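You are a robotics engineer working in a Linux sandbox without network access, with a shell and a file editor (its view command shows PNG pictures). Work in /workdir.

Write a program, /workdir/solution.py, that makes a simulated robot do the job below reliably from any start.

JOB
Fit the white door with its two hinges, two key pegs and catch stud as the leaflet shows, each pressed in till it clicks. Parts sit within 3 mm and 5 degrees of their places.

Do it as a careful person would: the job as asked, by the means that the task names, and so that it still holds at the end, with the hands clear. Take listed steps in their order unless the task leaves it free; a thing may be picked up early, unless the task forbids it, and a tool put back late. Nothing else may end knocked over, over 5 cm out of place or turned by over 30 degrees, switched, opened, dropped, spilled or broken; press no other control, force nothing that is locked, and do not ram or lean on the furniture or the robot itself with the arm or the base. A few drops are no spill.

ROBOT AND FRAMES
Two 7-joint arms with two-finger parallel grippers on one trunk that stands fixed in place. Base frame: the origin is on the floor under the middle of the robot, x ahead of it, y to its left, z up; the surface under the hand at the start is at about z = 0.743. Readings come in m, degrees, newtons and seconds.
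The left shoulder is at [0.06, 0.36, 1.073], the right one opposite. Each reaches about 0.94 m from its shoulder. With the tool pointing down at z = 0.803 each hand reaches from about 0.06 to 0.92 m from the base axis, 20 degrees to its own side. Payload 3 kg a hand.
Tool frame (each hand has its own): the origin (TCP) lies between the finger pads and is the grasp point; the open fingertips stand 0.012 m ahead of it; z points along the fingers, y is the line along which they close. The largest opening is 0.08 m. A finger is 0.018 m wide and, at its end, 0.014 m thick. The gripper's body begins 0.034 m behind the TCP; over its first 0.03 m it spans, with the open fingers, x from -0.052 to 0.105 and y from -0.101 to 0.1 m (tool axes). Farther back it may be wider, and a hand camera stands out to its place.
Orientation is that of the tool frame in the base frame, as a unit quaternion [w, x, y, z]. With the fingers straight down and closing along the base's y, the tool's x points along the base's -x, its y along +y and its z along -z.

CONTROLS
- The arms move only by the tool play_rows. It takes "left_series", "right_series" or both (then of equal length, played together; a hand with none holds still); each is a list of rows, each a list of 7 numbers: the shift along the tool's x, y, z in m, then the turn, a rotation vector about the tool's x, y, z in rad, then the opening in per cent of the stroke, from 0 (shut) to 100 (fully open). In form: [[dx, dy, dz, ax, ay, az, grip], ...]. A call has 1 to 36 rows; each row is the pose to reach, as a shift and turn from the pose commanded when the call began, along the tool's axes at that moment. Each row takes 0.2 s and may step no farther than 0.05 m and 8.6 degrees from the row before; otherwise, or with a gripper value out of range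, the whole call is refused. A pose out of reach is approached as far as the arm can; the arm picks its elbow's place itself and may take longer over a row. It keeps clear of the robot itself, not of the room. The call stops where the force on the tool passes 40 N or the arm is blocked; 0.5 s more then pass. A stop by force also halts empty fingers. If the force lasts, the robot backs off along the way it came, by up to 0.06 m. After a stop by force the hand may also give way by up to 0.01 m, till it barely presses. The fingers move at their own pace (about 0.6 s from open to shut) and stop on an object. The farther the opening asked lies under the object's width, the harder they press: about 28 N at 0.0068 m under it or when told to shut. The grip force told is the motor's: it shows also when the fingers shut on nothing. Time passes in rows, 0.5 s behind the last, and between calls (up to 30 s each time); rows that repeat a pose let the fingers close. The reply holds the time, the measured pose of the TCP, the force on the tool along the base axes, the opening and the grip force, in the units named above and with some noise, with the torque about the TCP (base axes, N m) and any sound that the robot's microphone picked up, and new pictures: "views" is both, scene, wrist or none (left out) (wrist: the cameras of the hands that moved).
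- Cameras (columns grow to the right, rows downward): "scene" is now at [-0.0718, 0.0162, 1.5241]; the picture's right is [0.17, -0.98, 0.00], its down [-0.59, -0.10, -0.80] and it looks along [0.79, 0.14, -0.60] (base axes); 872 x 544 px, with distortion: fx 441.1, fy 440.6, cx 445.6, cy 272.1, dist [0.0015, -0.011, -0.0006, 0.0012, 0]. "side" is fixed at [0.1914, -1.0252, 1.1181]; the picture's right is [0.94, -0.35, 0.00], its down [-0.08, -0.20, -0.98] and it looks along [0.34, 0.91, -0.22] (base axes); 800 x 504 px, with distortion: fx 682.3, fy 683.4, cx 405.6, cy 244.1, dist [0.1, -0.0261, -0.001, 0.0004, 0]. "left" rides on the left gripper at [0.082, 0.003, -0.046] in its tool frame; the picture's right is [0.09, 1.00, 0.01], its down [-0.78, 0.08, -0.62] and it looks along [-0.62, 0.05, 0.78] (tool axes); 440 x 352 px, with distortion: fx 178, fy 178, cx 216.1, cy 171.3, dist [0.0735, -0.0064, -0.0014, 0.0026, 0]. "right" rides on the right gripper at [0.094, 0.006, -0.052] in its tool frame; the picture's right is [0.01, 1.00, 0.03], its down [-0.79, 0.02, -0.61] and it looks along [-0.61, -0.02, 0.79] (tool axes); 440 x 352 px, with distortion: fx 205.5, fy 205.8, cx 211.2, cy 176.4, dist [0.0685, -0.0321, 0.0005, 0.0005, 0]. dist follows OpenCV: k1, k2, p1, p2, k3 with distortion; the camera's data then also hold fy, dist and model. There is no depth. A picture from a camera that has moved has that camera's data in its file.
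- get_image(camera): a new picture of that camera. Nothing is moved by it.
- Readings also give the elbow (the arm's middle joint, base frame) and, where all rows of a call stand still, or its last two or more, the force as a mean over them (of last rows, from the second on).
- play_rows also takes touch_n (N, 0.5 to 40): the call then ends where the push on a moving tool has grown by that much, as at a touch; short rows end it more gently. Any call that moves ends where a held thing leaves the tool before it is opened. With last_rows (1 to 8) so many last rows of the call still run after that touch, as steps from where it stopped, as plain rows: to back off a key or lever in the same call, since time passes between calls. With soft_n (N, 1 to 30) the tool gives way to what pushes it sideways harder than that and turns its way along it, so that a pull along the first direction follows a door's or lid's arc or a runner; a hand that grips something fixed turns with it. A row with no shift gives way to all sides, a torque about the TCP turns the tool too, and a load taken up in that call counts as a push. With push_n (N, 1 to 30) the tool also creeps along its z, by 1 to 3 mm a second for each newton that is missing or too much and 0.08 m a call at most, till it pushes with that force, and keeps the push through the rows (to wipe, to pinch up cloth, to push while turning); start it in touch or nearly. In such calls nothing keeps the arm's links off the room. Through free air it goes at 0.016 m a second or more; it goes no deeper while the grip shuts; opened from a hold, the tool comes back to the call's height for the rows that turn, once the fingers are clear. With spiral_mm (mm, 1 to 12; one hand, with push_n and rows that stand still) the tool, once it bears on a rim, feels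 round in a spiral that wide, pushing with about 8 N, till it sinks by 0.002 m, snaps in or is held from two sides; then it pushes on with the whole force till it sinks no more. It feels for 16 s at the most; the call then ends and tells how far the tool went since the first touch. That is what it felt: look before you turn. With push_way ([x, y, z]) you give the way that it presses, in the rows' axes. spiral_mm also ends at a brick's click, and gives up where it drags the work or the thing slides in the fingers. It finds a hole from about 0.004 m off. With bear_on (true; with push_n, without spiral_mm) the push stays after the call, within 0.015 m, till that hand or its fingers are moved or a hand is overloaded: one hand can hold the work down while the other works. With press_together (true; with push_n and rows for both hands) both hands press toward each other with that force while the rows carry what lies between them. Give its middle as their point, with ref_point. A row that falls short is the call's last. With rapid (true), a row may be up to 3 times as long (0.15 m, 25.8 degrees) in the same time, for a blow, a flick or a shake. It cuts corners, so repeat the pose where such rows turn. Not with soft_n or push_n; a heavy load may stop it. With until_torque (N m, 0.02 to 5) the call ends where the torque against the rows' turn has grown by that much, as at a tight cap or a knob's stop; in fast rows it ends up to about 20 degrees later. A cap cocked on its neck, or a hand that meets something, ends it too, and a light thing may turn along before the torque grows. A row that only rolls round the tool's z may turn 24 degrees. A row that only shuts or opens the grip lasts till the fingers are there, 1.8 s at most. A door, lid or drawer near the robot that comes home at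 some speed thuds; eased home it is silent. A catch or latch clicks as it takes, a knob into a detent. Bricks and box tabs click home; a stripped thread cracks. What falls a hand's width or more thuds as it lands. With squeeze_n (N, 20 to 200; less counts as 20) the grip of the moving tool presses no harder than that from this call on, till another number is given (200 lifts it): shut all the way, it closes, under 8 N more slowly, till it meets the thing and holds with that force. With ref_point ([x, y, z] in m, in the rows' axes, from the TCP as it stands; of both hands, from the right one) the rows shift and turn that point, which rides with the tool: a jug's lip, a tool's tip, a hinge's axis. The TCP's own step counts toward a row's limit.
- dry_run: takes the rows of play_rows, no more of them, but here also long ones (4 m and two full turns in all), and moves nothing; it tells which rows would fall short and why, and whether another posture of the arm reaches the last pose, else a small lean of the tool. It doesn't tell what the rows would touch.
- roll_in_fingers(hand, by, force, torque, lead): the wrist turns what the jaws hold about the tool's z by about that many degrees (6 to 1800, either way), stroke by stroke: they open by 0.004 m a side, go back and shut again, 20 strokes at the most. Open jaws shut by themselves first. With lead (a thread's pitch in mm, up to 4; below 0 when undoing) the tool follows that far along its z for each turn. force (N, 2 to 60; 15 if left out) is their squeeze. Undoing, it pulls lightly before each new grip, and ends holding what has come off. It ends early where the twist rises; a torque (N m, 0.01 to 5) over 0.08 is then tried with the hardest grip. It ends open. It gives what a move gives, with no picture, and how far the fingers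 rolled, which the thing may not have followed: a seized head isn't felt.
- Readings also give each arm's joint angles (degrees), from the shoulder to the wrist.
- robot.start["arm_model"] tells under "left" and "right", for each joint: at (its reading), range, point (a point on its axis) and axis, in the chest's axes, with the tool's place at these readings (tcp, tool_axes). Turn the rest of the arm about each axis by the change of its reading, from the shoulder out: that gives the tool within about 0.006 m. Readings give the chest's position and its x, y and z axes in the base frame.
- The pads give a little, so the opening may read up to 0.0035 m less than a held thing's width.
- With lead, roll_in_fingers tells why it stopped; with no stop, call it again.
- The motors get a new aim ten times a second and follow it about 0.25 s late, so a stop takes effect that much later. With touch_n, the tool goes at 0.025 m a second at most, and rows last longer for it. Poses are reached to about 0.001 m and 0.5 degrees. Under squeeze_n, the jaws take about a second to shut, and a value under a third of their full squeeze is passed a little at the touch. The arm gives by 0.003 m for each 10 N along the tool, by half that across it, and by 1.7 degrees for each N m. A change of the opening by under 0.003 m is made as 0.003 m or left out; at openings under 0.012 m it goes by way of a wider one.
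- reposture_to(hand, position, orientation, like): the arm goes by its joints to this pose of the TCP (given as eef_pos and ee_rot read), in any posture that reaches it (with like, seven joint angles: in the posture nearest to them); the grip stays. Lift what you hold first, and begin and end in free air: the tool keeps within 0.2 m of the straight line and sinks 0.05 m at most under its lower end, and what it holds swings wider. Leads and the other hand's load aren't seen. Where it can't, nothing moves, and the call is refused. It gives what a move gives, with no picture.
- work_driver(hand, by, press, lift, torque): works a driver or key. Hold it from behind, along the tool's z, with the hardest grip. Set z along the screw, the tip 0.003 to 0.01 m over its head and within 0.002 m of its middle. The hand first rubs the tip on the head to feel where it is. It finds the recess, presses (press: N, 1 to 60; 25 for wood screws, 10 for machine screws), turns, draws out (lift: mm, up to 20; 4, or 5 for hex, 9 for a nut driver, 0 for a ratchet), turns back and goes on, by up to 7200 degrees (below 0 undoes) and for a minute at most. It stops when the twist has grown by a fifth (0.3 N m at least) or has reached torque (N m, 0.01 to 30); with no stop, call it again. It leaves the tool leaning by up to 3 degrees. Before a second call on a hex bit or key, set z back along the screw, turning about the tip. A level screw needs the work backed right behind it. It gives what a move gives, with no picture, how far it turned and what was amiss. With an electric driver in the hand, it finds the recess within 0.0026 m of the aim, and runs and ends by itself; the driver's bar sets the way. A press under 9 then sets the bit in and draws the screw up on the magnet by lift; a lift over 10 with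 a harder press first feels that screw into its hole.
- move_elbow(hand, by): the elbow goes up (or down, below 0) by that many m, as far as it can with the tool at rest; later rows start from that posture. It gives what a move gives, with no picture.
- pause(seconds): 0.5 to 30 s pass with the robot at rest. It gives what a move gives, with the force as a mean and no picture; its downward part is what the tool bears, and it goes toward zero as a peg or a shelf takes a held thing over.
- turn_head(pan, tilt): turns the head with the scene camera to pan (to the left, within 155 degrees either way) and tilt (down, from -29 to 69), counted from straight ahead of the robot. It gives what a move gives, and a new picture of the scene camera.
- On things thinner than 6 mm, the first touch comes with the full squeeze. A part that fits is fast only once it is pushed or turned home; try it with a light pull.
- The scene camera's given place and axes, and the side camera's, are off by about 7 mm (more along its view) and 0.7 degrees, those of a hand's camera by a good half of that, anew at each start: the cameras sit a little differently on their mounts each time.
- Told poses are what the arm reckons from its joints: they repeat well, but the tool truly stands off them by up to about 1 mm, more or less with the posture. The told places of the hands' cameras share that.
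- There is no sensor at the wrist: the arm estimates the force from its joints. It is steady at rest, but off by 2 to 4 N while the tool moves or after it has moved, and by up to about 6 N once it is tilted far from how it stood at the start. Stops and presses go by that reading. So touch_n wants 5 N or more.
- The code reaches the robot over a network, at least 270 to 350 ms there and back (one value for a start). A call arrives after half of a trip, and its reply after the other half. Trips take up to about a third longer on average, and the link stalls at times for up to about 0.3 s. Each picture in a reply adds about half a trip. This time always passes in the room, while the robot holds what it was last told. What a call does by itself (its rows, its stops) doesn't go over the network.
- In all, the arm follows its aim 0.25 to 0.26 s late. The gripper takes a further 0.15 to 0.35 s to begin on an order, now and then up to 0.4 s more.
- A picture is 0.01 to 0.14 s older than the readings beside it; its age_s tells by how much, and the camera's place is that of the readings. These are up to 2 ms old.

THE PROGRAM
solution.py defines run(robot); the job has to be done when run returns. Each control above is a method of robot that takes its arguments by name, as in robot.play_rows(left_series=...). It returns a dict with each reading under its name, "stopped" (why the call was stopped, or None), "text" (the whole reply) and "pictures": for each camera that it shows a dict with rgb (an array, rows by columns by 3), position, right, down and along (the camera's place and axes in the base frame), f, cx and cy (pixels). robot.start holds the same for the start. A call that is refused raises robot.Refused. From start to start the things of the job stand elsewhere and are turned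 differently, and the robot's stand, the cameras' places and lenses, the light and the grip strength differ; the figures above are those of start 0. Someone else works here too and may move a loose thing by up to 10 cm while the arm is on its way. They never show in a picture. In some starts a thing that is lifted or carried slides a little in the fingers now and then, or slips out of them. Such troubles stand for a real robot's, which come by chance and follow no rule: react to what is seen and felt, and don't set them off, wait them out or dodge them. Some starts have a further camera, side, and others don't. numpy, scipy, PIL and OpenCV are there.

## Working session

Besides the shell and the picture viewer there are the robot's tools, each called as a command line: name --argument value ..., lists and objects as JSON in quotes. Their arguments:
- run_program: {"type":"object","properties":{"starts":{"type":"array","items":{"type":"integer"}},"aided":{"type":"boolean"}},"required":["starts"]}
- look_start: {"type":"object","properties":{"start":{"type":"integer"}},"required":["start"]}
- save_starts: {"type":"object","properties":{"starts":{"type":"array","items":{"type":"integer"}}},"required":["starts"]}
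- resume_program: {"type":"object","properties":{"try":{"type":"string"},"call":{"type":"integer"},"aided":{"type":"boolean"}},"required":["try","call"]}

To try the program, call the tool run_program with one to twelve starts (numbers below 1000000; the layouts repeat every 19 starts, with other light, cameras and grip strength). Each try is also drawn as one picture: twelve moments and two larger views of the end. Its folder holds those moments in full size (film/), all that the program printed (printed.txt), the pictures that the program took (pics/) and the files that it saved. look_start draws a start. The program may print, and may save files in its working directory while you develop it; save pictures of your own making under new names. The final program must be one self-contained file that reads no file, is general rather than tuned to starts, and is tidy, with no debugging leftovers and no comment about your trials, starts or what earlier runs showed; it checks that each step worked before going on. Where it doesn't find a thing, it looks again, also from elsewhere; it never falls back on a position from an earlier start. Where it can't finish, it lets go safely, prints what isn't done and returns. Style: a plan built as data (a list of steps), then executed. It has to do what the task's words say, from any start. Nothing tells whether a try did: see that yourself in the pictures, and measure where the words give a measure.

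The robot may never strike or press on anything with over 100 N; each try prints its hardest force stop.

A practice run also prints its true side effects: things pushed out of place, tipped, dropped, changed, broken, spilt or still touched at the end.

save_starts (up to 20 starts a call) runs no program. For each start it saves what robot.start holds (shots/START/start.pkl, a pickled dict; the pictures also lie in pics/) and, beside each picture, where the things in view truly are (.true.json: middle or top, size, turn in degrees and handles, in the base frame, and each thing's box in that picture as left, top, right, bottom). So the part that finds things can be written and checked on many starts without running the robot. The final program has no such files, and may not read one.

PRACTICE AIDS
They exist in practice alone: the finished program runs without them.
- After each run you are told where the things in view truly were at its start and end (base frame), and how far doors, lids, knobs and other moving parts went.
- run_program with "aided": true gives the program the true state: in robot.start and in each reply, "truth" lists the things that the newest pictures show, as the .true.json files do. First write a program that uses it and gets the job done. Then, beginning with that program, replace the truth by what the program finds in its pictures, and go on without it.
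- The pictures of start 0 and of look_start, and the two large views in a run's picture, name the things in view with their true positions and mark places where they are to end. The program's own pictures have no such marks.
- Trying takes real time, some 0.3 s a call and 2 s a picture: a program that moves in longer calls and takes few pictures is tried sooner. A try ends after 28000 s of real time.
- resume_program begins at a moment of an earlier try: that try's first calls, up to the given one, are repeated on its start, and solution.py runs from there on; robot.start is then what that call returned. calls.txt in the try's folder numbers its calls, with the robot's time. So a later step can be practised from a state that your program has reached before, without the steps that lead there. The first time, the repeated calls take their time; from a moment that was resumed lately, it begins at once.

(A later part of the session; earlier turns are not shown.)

```bash
cd /workdir; ls; ls dev src; wc -l src/*; cat src/a_base.py src/b_kit.py src/c_arm.py
```

```text
dev
pics
runs
shots
solution.py
src
src_015
src_019
src_025
start0
tools_list.py
dev:
bg
build.sh
core.py
dbg.py
ed.py
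ex1.py
ex2.py
ex3.py
ex4.py
ex5.py
fake.py
final.sh
hw.py
layouts.pkl
lib0.py
logs.py
maps.py
mklay.py
mkres.py
mont.py
o1.txt
o2.txt
off.py
res.sh
show.py
sv.py
t1.py
t10.py
t11.py
t2.py
t3.py
t4.py
t5.py
t6.py
t7.py
t8.py
t9.py
t_butt.py
t_find.py
track.py
util.py
why.py

src:
a_base.py
b_kit.py
c_arm.py
d_view.py
e_find.py
f_cell.py
g_grips.py
h_skills.py
i_main.py
  130 src/a_base.py
  150 src/b_kit.py
  391 src/c_arm.py
  175 src/d_view.py
  320 src/e_find.py
  133 src/f_cell.py
  216 src/g_grips.py
  329 src/h_skills.py
   41 src/i_main.py
 1885 total
"""Fits a key cupboard door with its catch stud, two key pegs and two cup hinges.

All work is reckoned in the bench frame, which is measured anew from the door's holes:
its origin is on the table under the door's middle, x points to the hinge side, z up.
A part's own frame has z along its axis, from the end that goes into the door.
"""
import itertools
import re
from dataclasses import dataclass, replace

import cv2
import numpy as np
from scipy import ndimage
from scipy.optimize import least_squares
from scipy.spatial.transform import Rotation

MM = 0.001
X, Y, Z = np.eye(3)


class Trouble(Exception):
    """A step did not go as planned."""


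# ---------------------------------------------------------------- geometry

def shift(x=0.0, y=0.0, z=0.0):
    pose = np.eye(4)
    pose[:3, 3] = x, y, z
    return pose


def turn(axis, degrees):
    pose = np.eye(4)
    pose[:3, :3] = cv2.Rodrigues(np.asarray(axis, float) * np.radians(degrees))[0]
    return pose


def nudge(six):
    """The pose made of a shift in mm and a rotation vector in degrees."""
    pose = turn(six[3:], 1.0)
    pose[:3, 3] = np.asarray(six[:3]) * MM
    return pose


def inverse(pose):
    return np.linalg.inv(pose)


def apply(pose, points):
    """Points (n, 3) carried by one pose, or by each pose of a stack."""
    points = np.asarray(points, float)
    if pose.ndim == 2:
        return points @ pose[:3, :3].T + pose[:3, 3]
    return points @ pose[:, :3, :3].transpose(0, 2, 1) + pose[:, None, :3, 3]


def rotvec(pose):
    return Rotation.from_matrix(pose[..., :3, :3]).as_rotvec()


def length(vectors):
    return np.linalg.norm(vectors, axis=-1)


def heading(vector):
    return np.degrees(np.arctan2(vector[1], vector[0]))


def angle_between(a, b):
    return np.degrees(np.arccos(np.clip(np.dot(a, b) / (length(a) * length(b)), -1, 1)))


def gap(a, b):
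    """Distance in m and angle in degrees between two poses."""
    return length(a[:3, 3] - b[:3, 3]), np.degrees(length(rotvec(inverse(a) @ b)))


@dataclass
class Box:
    pose: np.ndarray
    half: np.ndarray

    @staticmethod
    def spanning(xs, ys, zs):
        """The box between the given bounds in mm."""
        bounds = np.array([xs, ys, zs], float) * MM
        return Box(shift(*bounds.mean(1)), np.ptp(bounds, axis=1) / 2)

    def moved(self, pose):
        return Box(pose @ self.pose, self.half)

    def grown(self, by):
        return Box(self.pose, self.half + by)

    def corners(self):
        return apply(self.pose, np.array(list(itertools.product((-1, 1), repeat=3))) * self.half)

    def skin(self, spacing):
        """Points that cover the box's surface."""
        ticks = [np.linspace(-1, 1, int(np.ceil(2 * h / spacing)) + 1) for h in self.half]
        grid = np.array(list(itertools.product(*ticks)))
        return apply(self.pose, grid[np.abs(grid).max(1) == 1] * self.half)

    def distance(self, points):
        out = np.abs((points - self.pose[:3, 3]) @ self.pose[:3, :3]) - self.half
        deepest = np.maximum(np.maximum(out[..., 0], out[..., 1]), out[..., 2])
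        out = np.maximum(out, 0)
        return np.sqrt(np.einsum('...i,...i', out, out)) + np.minimum(deepest, 0)

    def hides(self, eye, points):
        """Which of the points lie in or behind the box as seen from the eye."""
        start = (eye - self.pose[:3, 3]) @ self.pose[:3, :3]
        way = (points - eye) @ self.pose[:3, :3] + 1e-12
        a, b = (-self.half - start) / way, (self.half - start) / way
        enters, leaves = np.minimum(a, b).max(-1), np.maximum(a, b).min(-1)
        return (enters < leaves) & (enters < 1) & (leaves > 0)


def clearance(points, boxes, radii=0.0, cap=0.05):
    """For each set of spheres (sets, n, 3), its least distance from the boxes, up to the cap."""
    least = np.full(len(points), cap)
    middle = points.mean(1)
    reach = (length(points - middle[:, None]) + radii).max(1)
    for box in boxes:
        near = np.flatnonzero(box.distance(middle) - reach < least)
        if len(near):
            least[near] = np.minimum(least[near], (box.distance(points[near]) - radii).min(1))
    return least


# ---------------------------------------------------------------- the door, its bench and the fittings

DOOR_TOP = 18 * MM
PANEL_TOP = 12 * MM
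STUD_HOLE = (-102, 0, 7)
PEG_HOLES = [(35, 0, 10), (-35, 0, 10)]
CUP_HOLES = [(102.5, -130, 35), (102.5, 130, 35)]
DOWEL_HOLES = [(x - 8, y + side, 8) for x, y, _ in CUP_HOLES for side in (-26, 26)]
HOLES = np.array([STUD_HOLE, *PEG_HOLES, *CUP_HOLES, *DOWEL_HOLES]) * MM

TABLE_HEIGHT = 0.743
TABLE_FRONT = -0.2
TABLE = Box.spanning((-205, 600), (-1500, 520), (-60, 0))
WORK_AREA = Box.spanning((-205, 300), (-500, 500), (0, 40))
DOOR = Box.spanning((-125, 125), (-200, 200), (0, 18))
PANELS = Box.spanning((-125, 125), (-200, 200), (0, PANEL_TOP / MM))
RAILS = ([Box.spanning(xs, (-200, 200), (0, 18)) for xs in ((-125, -75), (75, 125))]
         + [Box.spanning((-125, 125), ys, (0, 18)) for ys in ((-200, -150), (-28, 28), (150, 200))])
JIG = ([Box.spanning((86 * a, 141 * a), (161 * b, 216 * b), (0, 11.5)) for a in (-1, 1) for b in (-1, 1)]
       + [Box.spanning((-75, 75), (-312, -268), (0, 18))])
ROOM = [Box.spanning((-1500, 900), (490, 900), (-700, 1500)),
        Box.spanning((420, 900), (-1500, 900), (-700, 1500)),
        Box.spanning((-150, 600), (-1500, -640), (0, 200)),
        Box.spanning((120, 600), (-1500, -560), (0, 320))]

LEAFLET_LEAN = 27
LEAFLET = Box.spanning((0, 150), (-210, 210), (0, 297)).moved(turn(Y, LEAFLET_LEAN))


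def turned_pieces(profile, x=0.0, y=0.0):
    """The convex pieces of a round body with the given (height, diameter) profile in mm."""
    angles = np.linspace(0, 2 * np.pi, 20, endpoint=False)
    rings = [np.stack([x + d / 2 * np.cos(angles), y + d / 2 * np.sin(angles), z + 0 * angles], 1) * MM
             for z, d in profile]
    return [np.vstack(pair) for pair in zip(rings, rings[1:]) if pair[0][0, 2] != pair[1][0, 2]]


def wire(corners):
    """Points along a line with these corners in mm, each followed by the line's direction there."""
    sides = np.diff(np.array(corners, float), axis=0)
    run = np.r_[0, np.cumsum(length(sides))]
    marks = np.arange(run[-1] % 3 / 2 + 1.5, run[-1] - 1, 3)
    side = np.searchsorted(run, marks) - 1
    along = sides[side] / length(sides[side])[:, None]
    return np.hstack([(np.array(corners)[side] + along * (marks - run[side])[:, None]) * MM, along])


def circle(radius):
    return [(radius * np.cos(angle), radius * np.sin(angle)) for angle in np.linspace(0, 2 * np.pi, 49)]


@dataclass(eq=False)
class Kind:
    """A kind of fitting. Its rests are the poses in which it can stay: the usual one, standing, then rare ones."""
    name: str
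    pieces: list
    rests: list
    tall: float
    sunk: float

    def __post_init__(self):
        self.points = np.vstack(self.pieces)
        self.middle = np.array([0, 0, self.tall / 2])
        self.boxes = [Box(shift(*(p.min(0) + p.max(0)) / 2), np.ptp(p, axis=0) / 2) for p in self.pieces]
        centred = [rest @ shift(*-self.middle) for rest in self.rests]
        self.rests = [shift(z=-apply(rest, self.points)[:, 2].min()) @ rest for rest in centred]

    def resting(self, x, y, yaw, rest=0):
        """The pose in which it comes to lie there, level or across a step."""
        poses = turn(Z, yaw) @ PITCHES @ self.rests[rest]
        poses[:, :3, 3] = (x, y, 0) - poses[:, :3, :3] @ self.middle
        points = apply(poses, self.points)
        heights = (floor_under(points[0]) - points[..., 2]).max(1)
        return shift(z=heights.min()) @ poses[heights.argmin()]

    def seat(self, hole):
        return shift(hole[0] * MM, hole[1] * MM, DOOR_TOP - self.sunk)


def floor_under(points):
    """Height of what lies under each point."""
    flat = points * (1, 1, 0) + 0.005 * Z
    return np.max([(box.distance(flat) < -0.002) * 2 * box.half[2] for box in (PANELS, *RAILS, *JIG)], axis=0)


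LYING, STANDING = 0, 1
PITCHES = np.array([turn(Y, side * pitch) for pitch in (0, 4, 7, 11, 15, 20) for side in (-1, 1)])
STUD = Kind('catch stud',
            turned_pieces([(0, 3.7), (2, 6.7), (11, 6.7), (11, 16), (22.5, 16), (22.5, 6.5), (27, 6.5),
                           (30, 10.5), (37, 3)]),
            [turn(Y, -90)], 37 * MM, 11 * MM)
PEG = Kind('key peg',
           turned_pieces([(0, 6), (2.5, 9.7), (12, 9.7), (12, 18), (15, 18), (21, 13), (41, 13), (46, 21),
                          (49.5, 21), (53, 13)]),
           [turn(Y, -87.3), turn(Y, 180)], 53 * MM, 12 * MM)
HINGE = Kind('cup hinge',
             [Box.spanning((0.5, 15.5), (-8.5, 8.5), (26, 87)).skin(0.006),
              Box.spanning((3, 13), (-6, 6), (13, 26)).corners(),
              np.vstack([p for y in (-26, 26) for p in turned_pieces([(11.5, 16), (13, 16)], -8, y)]),
              *turned_pieces([(0, 31), (2, 34), (13, 34)]),
              *[np.vstack(turned_pieces([(2.5, 5), (4.5, 7.5), (11.5, 7.5)], -8, y)) for y in (-26, 26)]],
             [turn(Y, -pitch) @ turn(Z, roll) for pitch, roll in
              ((102.5, 0), (0, 0), (91, 180), (109, 90), (109, -90), (90, 144), (90, -144))], 87 * MM, 11.5 * MM)
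ARM_SECTION = [(0.9, -8.4), (0.9, 8.4), (15, 8.4), (15, -8.4), (0.9, -8.4)]
WING = [(-17, 17), (-16.5, 26), (-12, 32), (-7.5, 34), (1, 27), (4, 17)]
HINGE_EDGES = np.vstack([wire(line) for line in (
    *([(x, y, 27), (x, y, 87)] for x, y in ARM_SECTION[1:]),
    *([(x, y, z) for x, y in ARM_SECTION] for z in (26.9, 86.8)),
    *([(x, y, 13), (x, y, 26)] for x in (2, 11.6) for y in (-5.6, 5.6)),
    *([(x, y, z) for x, y in circle(16.6)] for z in (0.8, 12.5)),
    *([(x, side * y, 12.5) for x, y in WING] for side in (-1, 1)),
    *([(-8, y - 3.7, 11), (-8, y - 3.7, 3), (-8, y + 3.7, 3), (-8, y + 3.7, 11)] for y in (-26, 26)),
    *([(0, y, z + screw) for y, z in circle(3.5)] for screw in (45.3, 71.3)))])
HINGE_CORE = [Box.spanning((1.1, 14.8), (-8.2, 8.2), (27.1, 86.6)), Box.spanning((2.2, 11.4), (-5.4, 5.4), (10, 27)),
              Box.spanning((-15, 0), (-27, 27), (11.5, 12.3)),
              *(Box.spanning((-15.7, 15.7), (-4.2, 4.2), (1, 12)).moved(turn(Z, yaw)) for yaw in range(0, 180, 30))]
COUNTS = {STUD: 1, PEG: 2, HINGE: 2}


@dataclass(eq=False)
class Part:
    kind: Kind
    pose: np.ndarray
    rest: int = 0
    score: float = 0.0
    risk: float = 0.0
    home: bool = False

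    @property
    def middle(self):
        return apply(self.pose, self.kind.middle)

    def boxes(self):
        return [box.moved(self.pose) for box in self.kind.boxes]

    def skin(self):
        return np.vstack([box.skin(0.01) for box in self.boxes()])


def rested(part):
    """The part as it would rest at its place."""
    yaw = heading((part.pose @ inverse(part.kind.rests[part.rest]))[:3, 0])
    return replace(part, pose=part.kind.resting(*part.middle[:2], yaw, part.rest))


def strayed(part, other):
    """How far apart the ends of two placings of a part are."""
    ends = [[0, 0, 0], [0, 0, part.kind.tall]] + [[0, 0.03, 0]] * (part.kind is HINGE)
    return length(apply(part.pose, ends) - apply(other.pose, ends)).max()

# ---------------------------------------------------------------- the arms

STROKE = 0.08
FINGERTIP = 12 * MM
PAD_MIDDLE = 3 * MM
FLOOR_GAP = 1.3 * MM
SNUG = 0.4 * MM
HOVER = 0.045
TOUCH = 7
HAND_BODY = [Box.spanning((-21, 21), (-102, 102), (-50, -34)),
             Box.spanning((-31, 31), (-104, 104), (-145, -50)),
             Box.spanning((-52, -25), (-17, 17), (-85, -47))]
HAND_CAMERA = [Box.spanning((-12, 12), (-13, 13), (-12, 12)).moved(shift(0.0935, 0, -0.0675) @ turn(Y, -35)),
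               Box.spanning((0, 60), (-6, 6), (-5, 5)).moved(shift(0.03, 0, -0.095) @ turn(Y, -22))]
HAND_SKIN = np.vstack([box.skin(0.016) for box in HAND_BODY + HAND_CAMERA])
HAND_SKIN = HAND_SKIN[np.min([box.distance(HAND_SKIN) for box in HAND_BODY], axis=0) > -MM]
DOWN = np.diag([-1.0, 1.0, -1.0, 1.0])
EASY_POSTURE = (15.0, 30.0, 0.0, 100.0, 0.0, 50.0, -45.0)
SWIVELS = (0.0, -30.0, 30.0, -60.0, 60.0)


def finger_boxes(opening):
    inner = opening / MM / 2
    return [box for s in (-1, 1) for box in (
        Box.spanning((-9, 9), (s * inner, s * (inner + 14)), (-7, 12)),
        Box.spanning((-10.5, 10.5), (s * (inner + 4), s * (inner + 20)), (-17, -7)),
        Box.spanning((-10.5, 10.5), (s * (inner + 2), s * (inner + 27)), (-34, -17)))]


FINGER_SKINS = [np.vstack([box.skin(0.011 if k else 0.005) for k, box in enumerate(finger)])
                for finger in (finger_boxes(0)[:3], finger_boxes(0)[3:])]


def attitude(yaw, tilt=0.0, lean=0.0):
    """Fingers down, turned by yaw; tilt swings them away from the camera, lean sideways."""
    return turn(Z, yaw) @ turn(X, lean) @ turn(Y, -tilt) @ DOWN


def from_above(pose):
    return [shift(z=HOVER) @ pose, pose]


@dataclass(eq=False)
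class Reach:
    """Tool poses to go through: freely to the first, then in straight lines, with the fingers so far open."""
    cost: float
    way: list
    opening: float
    note: object = None
    posture: np.ndarray = None


class Arm:
    """One arm: its kinematics, what it may bump into, and its moves, in the bench frame."""

    def __init__(self, cell, name):
        self.cell, self.name = cell, name
        start = cell.robot.start
        model = start['arm_model'][name]
        self.at, self.limits = np.array(model['at']), np.array(model['range']).T
        self.points, self.axes = np.array(model['point']), np.array(model['axis'])
        self.axes /= length(self.axes)[:, None]
        self.spin = np.array([np.cross(np.eye(3), axis) for axis in self.axes])
        self.chest = shift(*start['chest position'])
        self.chest[:3, :3] = np.transpose(start['chest axes'])
        self.tool = shift(*model['tcp'])
        self.tool[:3, :3] = Rotation.from_matrix(np.transpose(model['tool_axes'])).as_matrix()
        self.side = 1 if name == 'left' else -1
        self.bench = np.eye(4)
        self.lens_fix = np.eye(4)
        self.opening = STROKE
        self.load, self.disturbed = None, None
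        self.white = None
        picture = start['pictures'].get(name) or cell.robot.get_image(camera=name)['pictures'][name]
        self.told_lens = inverse(self.pose) @ told_camera(picture)
        self.home = self.joints

    # readings

    def reading(self, key):
< truncated lines 438-485 >
...ends (below 0: no solution)."""
        joints = np.array(joints, float)
        low, high = self.limits[0] + 4, self.limits[1] - 4
        low[3] = 29
        for k in range(rounds + 1):
            poses, points, axes = self.chain(joints)
            miss = np.hstack([goals[:, :3, 3] - poses[:, :3, 3], 0.3 * rotvec(
                goals[:, :3, :3] @ poses[:, :3, :3].transpose(0, 2, 1))])
            if k == rounds:
                break
            miss *= np.minimum(1, 0.15 / (length(miss) + 1e-9))[:, None]
            rates = np.concatenate([np.cross(axes, poses[:, None, :3, 3] - points), 0.3 * axes], 2)
            pull = np.zeros_like(joints)
            if swivel is not None and k < rounds - 4:
                pull[:, 2] = np.clip(0.5 * np.radians(swivel - joints[:, 2]), -0.3, 0.3)
                miss -= np.einsum('njk,nj->nk', rates, pull)
            gram = rates.transpose(0, 2, 1) @ rates + 2e-4 * np.eye(6)
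            step = pull + (rates @ np.linalg.solve(gram, miss[..., None]))[..., 0]
            joints += np.degrees(step * np.minimum(1, 0.6 / (np.abs(step).max(1) + 1e-9))[:, None])
            if swivel is not None:
                middle = self.limits[:, 6].mean()
                joints[:, 6] = (joints[:, 6] - middle + 180) % 360 + middle - 180
            joints[:, :6] = np.clip(joints[:, :6], low[:6], high[:6])
        room = np.minimum(joints - low, high - joints).min(1)
        return joints, np.where(length(miss) < MM, room - 1, -1)

    # collisions

    def links(self, joints):
        """Spheres that cover the arm's links: centres (n, k, 3) and radii."""
        poses, p, a = self.chain(joints)
        back = -poses[:, :3, 2]
        inward = -self.side * a[:, 5]
        bend = p[:, 5] + self.side * 0.384 * a[:, 4]
        spheres = [(p[:, 1] + s * (p[:, 2] - p[:, 1]), 0.07) for s in (0.4, 0.6, 0.8)]
        spheres += [(p[:, 3] + s * a[:, 3], 0.068) for s in (-0.055, 0, 0.055)]
        spheres += [(bend + s * (p[:, 5] - bend), 0.065) for s in (0.2, 0.4)]
        spheres += [(bend + s * (p[:, 5] - bend) + out * inward, 0.052)
                    for s, out in ((0.55, 0.05), (0.7, 0.075), (0.85, 0.08), (1, 0.08), (1, 0.03), (1, -0.005))]
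        spheres += [(poses[:, :3, 3] + s * back, 0.052) for s in (0.14, 0.19, 0.245)]
        spheres += [((poses[:, :3, 3] + 0.207 * back + p[:, 5]) / 2, 0.055)]
        return np.stack([c for c, _ in spheres], 1), np.array([r for _, r in spheres]), poses

    def bulk(self, joints):
        """The links' spheres with coarse ones for the hand."""
        centres, radii, poses = self.links(joints)
        hand = [[0, y, -0.075] for y in (-0.07, -0.025, 0.025, 0.07)] + [[0, y, -0.01] for y in (-0.04, 0, 0.04)]
        hand = apply(poses, np.vstack([hand, HAND_CAMERA[0].pose[:3, 3]]))
        return np.concatenate([centres, hand], 1), np.r_[radii, [0.055] * 4, [0.028] * 4]

    def screens(self, margin):
        return [box.grown(margin).moved(self.pose) for box in HAND_BODY + finger_boxes(self.reading('width'))]

    @staticmethod
    def hand_room(poses, openings, boxes):
        """Clearance of the fingers and of the hand's body at each pose."""
        spread = poses[:, None, :3, 1] * np.reshape(openings, (-1, 1, 1)) / 2
        fingers = [clearance(apply(poses, skin) + side * spread, boxes) for side, skin in zip((-1, 1), FINGER_SKINS)]
        return np.minimum(*fingers), clearance(apply(poses, HAND_SKIN), boxes, cap=0.03)

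    def link_room(self, joints, boxes):
        """Clearance of the links from the boxes and of the whole arm from the other one."""
        centres, radii = self.bulk(joints)
        others, other_radii = self.other.bulk(self.other.joints if self.other.load else self.other.home)
        apart = (length(centres[:, :, None] - others[0]) - radii[:, None] - other_radii).min((1, 2))
        return np.minimum(clearance(centres[:, :-8], boxes, radii[:-8]), apart - 0.015)

    def rate(self, reaches, boxes, margin):
        """Those of the reaches that are feasible, each with its best posture and with its awkwardness added."""
        ways = np.array([reach.way for reach in reaches])
        wrists = ways[..., :3, 3] - 0.207 * ways[..., :3, 2]
        chosen = np.flatnonzero((length(wrists - self.shoulder).max(1) < 0.81) & (wrists[..., 2].min(1) > 0.07))
        if not len(chosen):
            return []
        openings = np.repeat([reaches[k].opening for k in chosen], ways.shape[1])
        fingers, body = (room.reshape(len(chosen), -1).min(1)
                         for room in self.hand_room(ways[chosen].reshape(-1, 4, 4), openings, boxes))
        clear = (fingers >= margin) & (body >= max(margin, 0.004))
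        chosen, cramped = chosen[clear], 60 * np.maximum(0, 0.02 - body[clear])
        if not len(chosen):
            return []
        swivels, ways = np.tile(SWIVELS, len(chosen)), np.repeat(ways[chosen], len(SWIVELS), axis=0)
        postures, room = self.solve(ways[:, 0], np.tile(EASY_POSTURE, (len(ways), 1)), 32, swivels)
        joints, free = postures, self.link_room(postures, boxes)
        for k in range(1, ways.shape[1]):
            joints, more = self.solve(ways[:, k], joints, 8)
            room, free = np.minimum(room, more), np.minimum(free, self.link_room(joints, boxes))
        costs = 0.05 * np.maximum(0, 25 - room) + 40 * np.maximum(0, 0.045 - free) + 0.006 * np.abs(swivels)
        costs = np.where((room < 0) | (free < 0.012), np.inf, costs).reshape(len(chosen), -1) + cramped[:, None]
        return [replace(reaches[k], cost=reaches[k].cost + row.min(), posture=some[row.argmin()])
                for k, row, some in zip(chosen, costs, postures.reshape(len(chosen), -1, 7)) if row.min() < np.inf]

    def feasible(self, reaches, boxes, margin, enough=None):
        """The feasible reaches, the best first; all of them, or so many as are enough."""
        reaches, found = sorted(reaches, key=lambda reach: reach.cost), []
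        for first in range(0, len(reaches), 120):
            if len(found) == enough and reaches[first].cost + 0.5 > found[-1].cost:
                break
            found += self.rate(reaches[first:first + 120], boxes, margin)
            found = sorted(found, key=lambda reach: reach.cost)[:enough]
        return found

    def choose(self, reaches, boxes, margin):
        """The best of the reaches from the present posture."""
        found = self.feasible(reaches, boxes, margin, 5)
        if not found:
            raise Trouble(f'the {self.name} hand cannot get there')
        return min(found, key=self.effort)

    def effort(self, reach):
        return reach.cost + 0.003 * length(reach.posture - self.joints)

    def way_is_free(self, stops, boxes, growth):
        """Whether the joints can go straight from posture to posture, keeping a load near its line.

        Where there is little room at the way's ends, it has to grow by `growth` of the distance from them.
        """
        legs = [np.linspace(a, b, int(np.abs(b - a).max() / 2) + 3) for a, b in zip(stops, stops[1:])]
        joints = np.vstack(legs)
        poses = self.chain(joints)[0]
        track = poses[:, :3, 3]
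        gone = np.r_[0, np.cumsum(length(np.diff(track, axis=0)))]

        def enough(room, wanted, growth):
            near_ends = np.minimum(room[0] + growth * gone, room[-1] + growth * (gone[-1] - gone))
            return (room >= np.minimum(wanted, near_ends - 0.003)).all()

        if self.load:
            for leg in np.split(track, np.cumsum([len(leg) for leg in legs])[:-1]):
                if length(leg - np.linspace(leg[0], leg[-1], len(leg))).max() > 0.04:
                    return False
            if not enough(clearance(apply(poses, self.load.skin()), boxes), 0.025, growth):
                return False
        return (enough(self.link_room(joints, boxes), 0.015, 0)
                and all(enough(room, 0.018, growth) for room in self.hand_room(poses, self.reading('width'), boxes)))

    def route(self, end, boxes):
        """Postures that lead to the given one through free air, as low as may be."""
        start = self.joints
        if self.way_is_free([start, end], boxes, 0.1):
            return [end]
        first, last = self.chain([start, end])[0][:, :3, 3]
        for (growth, swivel), height, back in itertools.product(((0.1, None), (0, None), (0, 0), (0, -30), (0, 30)),
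                                                                (0, 0.03, 0.06, 0.1, 0.16, 0.26), (0, 0.06, 0.14)):
            for shares in ([0.5], [0.15, 0.5, 0.85], [0, 0.25, 0.5, 0.75, 1]):
                between = start + np.outer(shares, end - start)
                poses = self.chain(between)[0]
                detour = -back, -0.6 * back * (self.side > 0), height
                poses[:, :3, 3] = first + np.outer(shares, last - first) + detour
                if self.load:
                    poses[:, 0, 3] = np.maximum(poses[:, 0, 3], TABLE_FRONT + 0.08)
                vias, room = self.solve(poses, between, 16, swivel)
                if room.min() >= 0 and self.way_is_free([start, *vias, end], boxes, growth):
                    return [*vias, end]
        raise Trouble(f'there is no free way for the {self.name} arm')

    # moves

    def call(self, control, **arguments):
        state = self.cell.call(control, **arguments)
        if self.load and ('left the tool' in (state['stopped'] or '') or self.reading('width') < 0.003):
            name, self.load = self.load.kind.name, None
            raise Trouble(f'the {name} has slipped out of the fingers')
        return state

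    def swing(self, joints, splits=2):
        """Goes by the joints to the posture, in shorter legs where the robot finds no way."""
        goal = self.chain(joints)[0][0]
        pose = self.bench @ goal
        try:
            self.call('reposture_to', hand=self.name, position=pose[:3, 3].tolist(), like=joints.tolist(),
                      orientation=np.roll(Rotation.from_matrix(pose[:3, :3]).as_quat(), 1).tolist())
        except self.cell.robot.Refused:
            if splits:
                self.swing((self.joints + joints) / 2, splits - 1)
                self.swing(joints, splits - 1)
            else:
                self.move(goal, touch_n=2 * TOUCH)
        if gap(self.pose, goal)[0] > 0.01:
            raise Trouble(f'the {self.name} arm did not get through: {self.cell.state["stopped"]}')

    def travel(self, posture):
        """Goes through free air to the posture; the other arm, if it is idle, makes room first."""
        if not self.other.load and posture is not self.home:
            self.other.park()
        for joints in self.route(posture, self.cell.obstacles()):
            self.swing(joints)

    def park(self):
        if np.abs(self.joints - self.home).max() > 10:
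            self.travel(self.home)

    def move(self, goal=None, opening=None, pace=0.02, wait=0, **options):
        """Goes straight to the goal by at most `pace` a row, then waits for so many rows."""
        if opening is not None:
            self.opening = float(np.clip(opening, 0, STROKE))
        step = np.eye(4) if goal is None else inverse(self.pose) @ goal
        whole = np.r_[step[:3, 3], rotvec(step)]
        count = min(36 - wait, int(max(length(whole[:3]) / pace, length(whole[3:]) / 0.1)) + 1)
        rows = [[*(whole * min(1, (k + 1) / count)).tolist(), 100 * self.opening / STROKE]
                for k in range(count + wait)]
        return self.call('play_rows', **{f'{self.name}_series': rows}, **options)

    def can_spread(self, pose, *openings):
        """Whether the fingers are free at that pose from one opening to the other."""
        fingers, _ = self.hand_room(np.tile(pose, (9, 1, 1)), np.linspace(*openings, 9), self.cell.obstacles())
        return fingers.min() > 0.004

    def spread(self, opening):
        """Sets the empty fingers to that opening, high enough for them to be free."""
        width = self.reading('width')
        if abs(opening - width) > 0.002:
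            rise = 0
            while rise < 0.11 and not self.can_spread(shift(z=rise) @ self.pose, width, opening):
                rise += 0.02
            if rise:
                self.move(shift(z=rise) @ self.pose, pace=0.008)
            self.move(opening=opening)

    def shut(self, width):
        """Shuts the fingers on a thing of that width, in small steps till they bear on it."""
        steps = [*np.arange(self.opening - 0.0035, width - 0.004, -0.0035), 0, 0, 0]
        self.opening = 0.0
        self.call('play_rows', **{f'{self.name}_series': [[0] * 6 + [100 * s / STROKE] for s in steps]})

    def push(self, force, rows, slant=0.25, **options):
        """Pushes down with that force; the slant makes up for how the arm gives, away from its shoulder."""
        inward = (self.shoulder - self.pose[:3, 3]) * (1, 1, 0)
        way = self.pose[:3, :3].T @ (slant * inward / length(inward) - Z)
        self.move(wait=rows - 1, push_n=force, push_way=(way / length(way)).tolist(), **options)

    def lower(self, goal, early, beyond):
        """Feels its way down to the goal, slowly from `early` above it to `beyond` it; tells whether it touched."""
        if self.pose[2, 3] > goal[2, 3] + early:
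            if self.move(shift(z=early) @ goal, pace=0.004, touch_n=TOUCH)['stopped']:
                return True
        return bool(self.move(shift(z=-beyond) @ goal, pace=MM, touch_n=TOUCH - 1)['stopped'])

    def snap(self, margin=0.0015):
        picture = self.move(wait=1, views='wrist')['pictures'][self.name]
        screens = self.screens(margin) + self.other.screens(0.005) + [box.moved(self.other.pose) for box in HAND_CAMERA]
        return View(picture, inverse(self.bench) @ told_camera(picture) @ self.lens_fix, screens)

    def look(self, target, distance, yaw=0.0, tilt=0.0, offset=10.0):
        """Takes a picture of the target, from as near to the wished attitude as is feasible.

        The target shows `offset` degrees above the picture's middle, away from the fingers.
        """
        reaches = []
        aim = self.lens[:3, :3] @ turn(X, offset)[:3, 2]
        for more, swing, tip, lean in itertools.product((1, 1.2, 1.5), range(-180, 180, 15),
                                                        (-15, 0, 12, 25, 40), (-25, 0, 25)):
            pose = shift(*target) @ attitude(yaw + swing, tilt + tip, lean) @ shift(
                *-(self.lens[:3, 3] + aim * distance * more))
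            cost = abs(swing) / 20 + abs(tip) / 12 + abs(lean) / 15 + 6 * (more - 1)
            reaches.append(Reach(cost, [pose], self.reading('width')))
        eyes = np.array([apply(reach.way[0], self.lens[:3, 3]) for reach in reaches])
        for box in self.cell.obstacles():
            if box.distance(target) > 0.025:
                for k in np.flatnonzero(box.grown(0.008).hides(target, eyes)):
                    reaches[k].cost += 5
        self.travel(self.choose(reaches, self.cell.obstacles(), 0.02).posture)
        return self.snap()
```

```bash
cd /workdir; cat src/f_cell.py src/g_grips.py
```

```text
# ---------------------------------------------------------------- the work cell

class Cell:
    """The robot's latest readings and what is known about the things on the bench."""

    def __init__(self, robot):
        self.robot, self.state = robot, robot.start
        self.arms = {name: Arm(self, name) for name in ('left', 'right')}
        self.leaflet = LEAFLET.grown(np.array([0.02, 0.15, 0])).moved(shift(0.16))
        self.unseen = [WORK_AREA]
        self.loose, self.fitted, self.mishaps = [], [], []
        self.seats, self.seat_at_work = {}, None
        self.surveys = 0

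    @property
    def clock(self):
        return self.state['clock']

    def call(self, control, **arguments):
        """Works a control, and listens for a part that clicks home or one that comes loose."""
        self.state = getattr(self.robot, control)(**arguments)
        if re.search(r'heard:.*pop', self.state['text']):
            for seat in self.seats.values():
                seat.home = False
        if re.search(r'heard:.*(snap|click)', self.state['text']) and self.seat_at_work:
            self.seat_at_work.home = True
        return self.state

    def covers(self):
        """What stays put and may hide a loose part."""
        return [*RAILS, *JIG, self.leaflet, *(box for part in self.fitted for box in part.boxes())]

    def fixtures(self):
        return [TABLE, PANELS, *ROOM, *self.covers()]

    def obstacles(self, without=None):
        parts = [box for part in self.loose + self.fitted if part is not without for box in part.boxes()]
        return [TABLE, PANELS, *RAILS, *JIG, *ROOM, self.leaflet, *self.unseen, *parts]

    def best_arm(self, reaches, part):
        """The arm and the reach that are best for working on the part."""
        found = [(arm, reach) for arm in self.arms.values()
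                 for reach in arm.feasible(reaches, self.obstacles(part), SNUG, 5)]
        if not found:
            raise Trouble(f'neither hand gets at the {part.kind.name}')
        return min(found, key=lambda pair: pair[0].effort(pair[1]))

    def study(self, arm, view):
        read_cues(view, arm.white, self.covers()[len(RAILS):])
        return view


def find_door(cell):
    """Takes the arms out of the head's view and finds the door roughly."""
    for arm in cell.arms.values():
        arm.move(shift(0.36, 0.35 * arm.side - 0.05, 1.1) @ DOWN, pace=0.04)
        arm.home = arm.joints
    pan = cell.state['head pan, tilt'][0]
    for swing, tilt in ((0, 42), (-15, 36), (15, 48)):
        picture = cell.call('turn_head', pan=pan + swing, tilt=tilt)['pictures']['scene']
        view = View(picture, told_camera(picture))
        match, bench = spot_door(view, TABLE_HEIGHT)
        if match > 0.4:
            for arm in cell.arms.values():
                arm.bench = calibrate([view], bench, (7, 0.7), 8)[0]
            return
    raise Trouble('the door is not to be seen')


def measure_door(cell, name):
    """Measures the door, and how the camera sits, with one hand: by the holes and by a touch."""
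    arm = cell.arms[name]
    sights = [(0, 0, 0.3, 0, -10), (-0.03, 0, 0.17, 0, -10), (0.03, 0.05, 0.22, -70, 0),
              (-0.03, 0, 0.17, -150, 0), (-0.02, 0, 0.18, 60, 0), (0.06, 0.07, 0.2, 0, 10)]
    views = []
    for swing in (0, 25):
        views += [arm.look(np.array([x, y * arm.side, DOOR_TOP]), distance, yaw * arm.side + swing, tilt)
                  for x, y, distance, yaw, tilt in sights]
        bench, _, count, misfit = calibrate(views, arm.bench)
        if count >= 20 and misfit < 0.5:
            break
    else:
        raise Trouble(f"the {name} camera does not make out the door's holes")
    arm.bench, arm.white = bench, door_white(views)
    arm.move(opening=0)
    spots = [shift(x, y * arm.side, DOOR_TOP + FINGERTIP) @ DOWN for x, y in ((-0.1, 0.06), (-0.1, 0.15))]
    reach = arm.choose([Reach(k, from_above(spot), 0) for k, spot in enumerate(spots)], ROOM, 0)
    arm.travel(reach.posture)
    if not arm.lower(reach.way[1], 0.007, 0.007):
        raise Trouble('the door is not felt where it is seen')
    arm.move(wait=6, push_n=TOUCH)
    rise = arm.pose[2, 3] - reach.way[1][2, 3]
    arm.move(reach.way[0])
    arm.move(opening=STROKE)
    if abs(rise) < 0.005:
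        arm.bench, arm.lens_fix = calibrate(views, bench @ shift(z=rise), height_doubt=0.15)[:2]
    if arm.other.white is None:
        arm.other.bench = arm.bench
    note('measured', name, count, misfit, rise, arm.bench[:3, 3])


def survey(cell):
    """Looks the whole bench over for the fittings that are still loose, each time from somewhat elsewhere."""
    sights = [(-0.06, 0.06, 0, -15), (0.12, 0.08, 0, 0), (0, 0.3, -50, -15),
              (-0.08, 0.3, 0, -15), (0.1, 0.3, 0, -15), (0, 0.3, 50, -15)]
    swing, outward = ((0, 0), (20, -0.03), (-20, 0.06))[cell.surveys % 3]
    cell.surveys += 1
    views = {}
    for arm in sorted(cell.arms.values(), key=lambda arm: arm.pose[2, 3]):
        arm.spread(STROKE)
        views[arm] = [arm.look(np.array([x, (y + outward) * arm.side, 0]), 0.26, yaw * arm.side + swing, tilt)
                      for x, y, yaw, tilt in sights]
    cell.leaflet = LEAFLET.moved(find_leaflet([view for some in views.values() for view in some]))
    every = [cell.study(arm, view) for arm, some in views.items() for view in some]
    found = [part for part in find_parts(every, list(COUNTS), (-0.21, 0.3), (-0.48, 0.5), cell.covers(), 4)
             if cell.leaflet.distance(part.middle) > 0.025 or part.score > CLEAR_SCORE]
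    upright_hinges = [part for part in found if part.kind is HINGE and part.rest == STANDING]
    for seat in cell.seats.values():
        if seat not in cell.fitted and not any(overlap(part, seat) for part in upright_hinges):
            standing = fit_part(nearest_views(every, seat), seat, cell.covers(), (1, 1, 5, 5, 5, 1))
            note('standing', standing)
            if standing.score > FAIR_SCORE:
                cell.fitted.append(seat)
    found = [part for part in found if not any(overlap(part, seat) for seat in cell.fitted)]
    cell.loose = []
    for kind, count in COUNTS.items():
        missing = count - sum(part.kind is kind for part in cell.fitted)
        cell.loose += [part for part in found if part.kind is kind][:missing]
    cell.unseen = []
    note('views', views, cell)
    note('survey', found[:9])


# ---------------------------------------------------------------- grips, and how to get from one to the next

@dataclass(eq=False)
class Grip:
    """The tool's pose in a part's frame, and the part's width between the pads."""
    tool: np.ndarray
    width: float
    cost: float = 0.0
    inserts: bool = False
    usual: bool = False
    squares: bool = False
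    rest: int = LYING


@dataclass(eq=False)
class Carry:
    """One leg of a part's way into the door."""
    arm: Arm
    grip: Grip
    place: Part


def pads_at(x, z, slant, flip, roll=0.0):
    """The tool with its pads' middle at (x, z) mm; it comes from a part's free end at a slant of 0, from +x at 90."""
    return shift(x * MM, 0, z * MM) @ turn(Z, roll) @ turn(Y, slant) @ DOWN @ turn(Z, flip) @ shift(z=-PAD_MIDDLE)


def off_floor(kind, tool, height=FLOOR_GAP, rest=LYING):
    """The tool, drawn back between its pads till the fingertips clear what the part lies on."""
    tips = np.vstack([box.corners() for box in finger_boxes(0.024)[::3]])
    upward = kind.rests[rest][2, :3]
    across = upward * (1, 1, 0)
    back = across - tool[:3, 1] * (tool[:3, 1] @ across)
    rise = max(0, height - apply(kind.rests[rest] @ tool, tips)[:, 2].min())
    return shift(*back * rise / (back @ upward)) @ tool


def girth(points):
    """How far apart the pads are when the fingers just touch these points, given in the tool's frame."""
    _, y, z = points[(np.abs(points[:, 0]) < 0.0095) & (points[:, 2] < FINGERTIP + 0.5 * MM)].T
    return 2 * np.max(np.abs(y) - np.select([z < -0.017, z < -0.007], [0.002, 0.004]), initial=0)


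def grips_across(kind, x, z, width, slants, rolls, cost, usual, rest=LYING):
    """Grips across a lying part at (x, z) mm, as far as the pads get a good hold there and on nothing thicker."""
    grips, outward = [], np.sign(z * MM - kind.tall / 2)
    for flip, slant, roll, high in itertools.product((0, 180), slants, rolls, (0,) if kind is HINGE else (0, 3.5)):
        for aside in (0, 2, 4):
            tool = pads_at(x, z + outward * aside, slant, flip, roll + heading(kind.rests[rest][2]))
            tool = off_floor(kind, tool, FLOOR_GAP + high * MM, rest)
            tipped = angle_between((kind.rests[rest] @ tool)[:3, 2], -Z)
            if (apply(inverse(tool), [x * MM, 0, z * MM])[2] < FINGERTIP - 0.002 and (tipped > 25 or not high)
                    and 0.9 * width * bool(aside) <= girth(apply(inverse(tool), kind.points)) / MM < width + 1):
                grips.append(Grip(tool, width * MM, cost + tipped / 200 + abs(roll) / 15 + high / 5 + aside / 20,
                                  usual=slant in usual and not roll and not high,
                                  squares=kind is not STUD and not cost, rest=rest))
                break
    return grips


def round_grips(kind, firm, slants, others):
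    """Grips on a turned part: across it at the given (station, width, cost), or from end to end."""
    grips = [Grip(off_floor(kind, pads_at(0, firm[0], slant, flip)), firm[1] * MM, max(0, slant - 40) / 100, True)
             for flip in (0, 180) for slant in slants]
    for z, width, cost in others:
        grips += grips_across(kind, 0, z, width, (45, 53, 62, 75, 90, 105, 118, 127, 135), (-18, -10, 0, 10, 18),
                              cost, () if cost else (75, 90, 105))
    for flip, swing, aside in itertools.product((0, 180), range(-45, 46, 15), (-4, 0, 4)):
        tool = shift(0, aside * MM) @ pads_at(0, kind.tall / MM / 2, 90, flip + 90, swing)
        grips.append(Grip(off_floor(kind, tool), kind.tall, 1.0 + abs(swing) / 200 + abs(aside) / 15))
    return grips


def hinge_grips():
    """Grips on the arm or a dowel of a lying hinge, and from above on the arm of one that stands."""
    grips = [grip for z, usual in ((42, ()), (57, (72, 102)), (72, (57, 72, 87)))
             for rest, width in ((LYING, 17), (2, 17), (3, 15), (4, 15), (5, 22), (6, 22))
             for grip in grips_across(HINGE, 8, z, width, range(57, 148, 15), (0,), 0, usual, rest)]
    for flip, side, swing in itertools.product((90, 270), (-1, 1), (0, 15, 28)):
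        tool = shift(-8 * MM, 27 * MM * side, 7 * MM) @ turn(Y, 12) @ pads_at(0, 0, 90, flip, swing * side)
        grips.append(Grip(off_floor(HINGE, tool), 13 * MM, 1.8 + swing / 200))
    for flip, slant, (roll, width) in itertools.product((0, 180), (-40, -28, -15, 0, 15, 28, 40), ((0, 17), (90, 15))):
        grips.append(Grip(pads_at(8, 64, slant, flip, roll), width * MM, abs(slant) / 100 + roll / 450, True))
    return grips


GRIPS = {STUD: round_grips(STUD, (20, 16), (30, 40, 50, 60), [(17, 16, 0), (33, 10.5, 1.0), (1, 6.7, 0.6)]),
         PEG: round_grips(PEG, (29.5, 13), (30, 40, 50), [(31, 13, 0), (49, 21, 0.6), (10, 18, 0.6), (1, 9.7, 0.6)]),
         HINGE: hinge_grips()}


def free_places(cell, part):
    """Where the part may be set down to be gripped anew; the door's sunk panels keep it from rolling off."""
    kind = part.kind
    lying = LYING if part.rest == STANDING else part.rest
    spots = [(0, y, yaw, lying, 0) for y in (-0.089, 0.089) for yaw in range(0, 360, 45)]
    if kind is HINGE:
        spots += [(x, y, yaw, STANDING, 0) for x in (-0.035, 0.02) for y in (-0.095, 0.095)
                  for yaw in range(0, 360, 30)]
        spots += [(x, 0.32, yaw, lying, 0) for x in (-0.08, 0.02) for yaw in range(0, 360, 45)]
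    else:
        spots += [(-0.035, y, yaw, lying, 0) for y in (-0.089, 0.089) for yaw in (-45, -20, 0, 20, 45)]
        spots += [(-0.1, y, yaw, lying, 2 if kind is STUD else 0.5) for y in (-0.12, -0.06, 0.06, 0.12)
                  for yaw in (-20, 0, 20)]
    others = [box for other in cell.loose + cell.fitted if other is not part for box in other.boxes()]
    places = [Part(kind, kind.resting(x, y, yaw, rest), rest, risk=risk) for x, y, yaw, rest, risk in spots]
    return [place for place in places if clearance(place.skin()[None], others)[0] > 0.02]


def ways_to_take(part, grip):
    """Reaches for the grip, also cramped ones and ones askew, after which the closing fingers turn the part."""
    tool, points, reaches = part.pose @ grip.tool, apply(part.pose, part.kind.points), []
    if tool[2, 2] > 0.1:
        return []
    skews = 7 if grip.squares else 1 if part.kind is STUD and grip.inserts else 3
    for skew in (0, -12, 12, -25, 25, -38, 38)[:skews]:
        pose = shift(*tool[:3, 3]) @ turn(Z, skew) @ shift(*-tool[:3, 3]) @ tool
        local = apply(inverse(pose), points)
        width = grip.width + 0.03 * abs(np.tan(np.radians(skew)))
        if HAND_BODY[0].distance(local).min() > 0.003 and girth(local) < width + 0.006:
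            reaches += [Reach(2 * grip.cost + cost + abs(skew) / 9, from_above(pose),
                              max(width, girth(local)) + 2 * play, (part, grip))
                        for play, cost in ((0.007, 0), (0.0035, 0.8), (0.002, 2.2))]
    return reaches


def ways_to_put(place, grip, spins=(0,)):
    return [Reach(grip.cost + place.risk, from_above(place.pose @ turn(Z, spin) @ grip.tool),
                  min(grip.width + 0.02, STROKE), (place, grip)) for spin in spins]


def entry_depth(kind, grip):
    """How far the part can go into its hole before the fingers come down on the door."""
    tips = np.vstack([box.corners() for box in finger_boxes(grip.width)])
    return min(kind.sunk, apply(grip.tool, tips)[:, 2].min() - FLOOR_GAP)


def ways_to_insert(seat, grip):
    reaches = ways_to_put(seat, grip, (0,) if seat.kind is HINGE else range(0, 360, 15))
    short = shift(z=seat.kind.sunk - entry_depth(seat.kind, grip))
    return [replace(reach, way=[reach.way[0], short @ reach.way[1]]) for reach in reaches]


def walls_around(cell, part):
    """What may stop a part that slides along where it lies."""
    floor = apply(part.pose, part.kind.points)[:, 2].min()
    return [box for box in cell.obstacles(part) if box.corners()[:, 2].max() > floor + 0.003]


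def ways_to_shove(cell, part):
    """Reaches that push a part along with shut fingers, to where it has more room or lies nearer."""
    points = np.vstack([apply(part.pose, part.kind.points), part.boxes()[0].skin(0.005)])
    floor, top, walls = points[:, 2].min(), points[:, 2].max(), walls_around(cell, part)
    tools, costs = [], []
    for yaw, tilt, high in itertools.product(range(0, 360, 15), (0, 20, 36, 45), (0, 0.3, 0.55)):
        tool = attitude(yaw, tilt)
        tip = apply(tool, FINGER_SKINS[0])[:, 2].min()
        tools.append(shift(z=floor + FLOOR_GAP + high * (top - floor) - tip) @ tool)
        costs.append(tilt / 100 + 3 * high)

    def stretch(point):
        return max(0.72, min(length((point - arm.shoulder)[:2]) for arm in cell.arms.values()))

    def pushes(way):
        for far in (0.02, 0.045, 0.075):
            room = clearance(points + np.linspace(0, far, 9)[:, None, None] * way, walls, cap=0.02)
            end = part.middle + far * way
            cost = 100 * (stretch(end) - stretch(part.middle) + room[0] - room[-1]) + 5 * far
            if room.min() > min(room[0], 0) - MM and end[0] > TABLE_FRONT + 0.07 and cost < 0.4:
                yield cost, [shift(*share * (far + 0.005) * way) for share in (0.3, 0.65, 1)], shift(*far * way)

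    reaches = []
    for bearing in range(0, 360, 15):
        way, across = turn(Z, bearing)[:3, :2].T
        behind = part.middle + way * (((points - part.middle) @ way).min() - 0.016)
        useful = list(pushes(way))
        for aside in (0, -0.009, 0.009) if useful else ():
            starts = shift(*(behind + aside * across)[:2]) @ np.array(tools)
            for k in np.flatnonzero(np.minimum(*Arm.hand_room(starts, 0, part.boxes() + walls)) > MM):
                reaches += [Reach(cost + costs[k] + 100 * abs(aside),
                                  from_above(starts[k]) + [step @ starts[k] for step in steps], 0, moved)
                            for cost, steps, moved in useful]
    return reaches


def cheapest_chain(links, start, goal):
    """The cheapest chain of nodes from the start to the goal, over links (node, node, cost) that go both ways."""
    best = {start: (0.0, [start])}
    for _ in range(8):
        for a, b, cost in links:
            for here, there in ((a, b), (b, a)):
                if here in best and best[here][0] + cost < best.get(there, (np.inf,))[0]:
                    best[there] = best[here][0] + cost, best[here][1] + [there]
    return best.get(goal, (np.inf, []))


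def plan_carries(cell, part, seat):
    """The cost and the legs of the best way of a part into its seat."""
    boxes, places, links = cell.obstacles(part), free_places(cell, part), []
    suited = [grip for grip in GRIPS[part.kind] if grip.inserts or grip.rest in {place.rest for place in places}]
    inserting = [grip for grip in suited if grip.inserts]
    usual = [grip for grip in suited if grip.usual]
    ways = [reach for grip in suited for reach in ways_to_take(part, grip)]
    for arm in cell.arms.values():
        takes = arm.feasible(ways, boxes, SNUG, 24)
        takes += arm.feasible([reach for grip in inserting for reach in ways_to_take(part, grip)[:2]], boxes, SNUG)
        grips = dict.fromkeys([reach.note[1] for reach in takes] + inserting + usual)
        puts = [reach for place in places for grip in grips for reach in ways_to_put(place, grip)]
        puts += [reach for grip in inserting for reach in ways_to_insert(seat, grip)]
        for reach in takes + arm.feasible(puts, boxes, SNUG):
            place, grip = reach.note
            links.append((place, (arm, grip), 1 + reach.cost + 1.5 * cell.mishaps.count((arm, grip))))
    cost, chain = cheapest_chain(links, part, seat)
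    return cost, [Carry(*hold, place) for hold, place in zip(chain[1::2], chain[2::2])]
```

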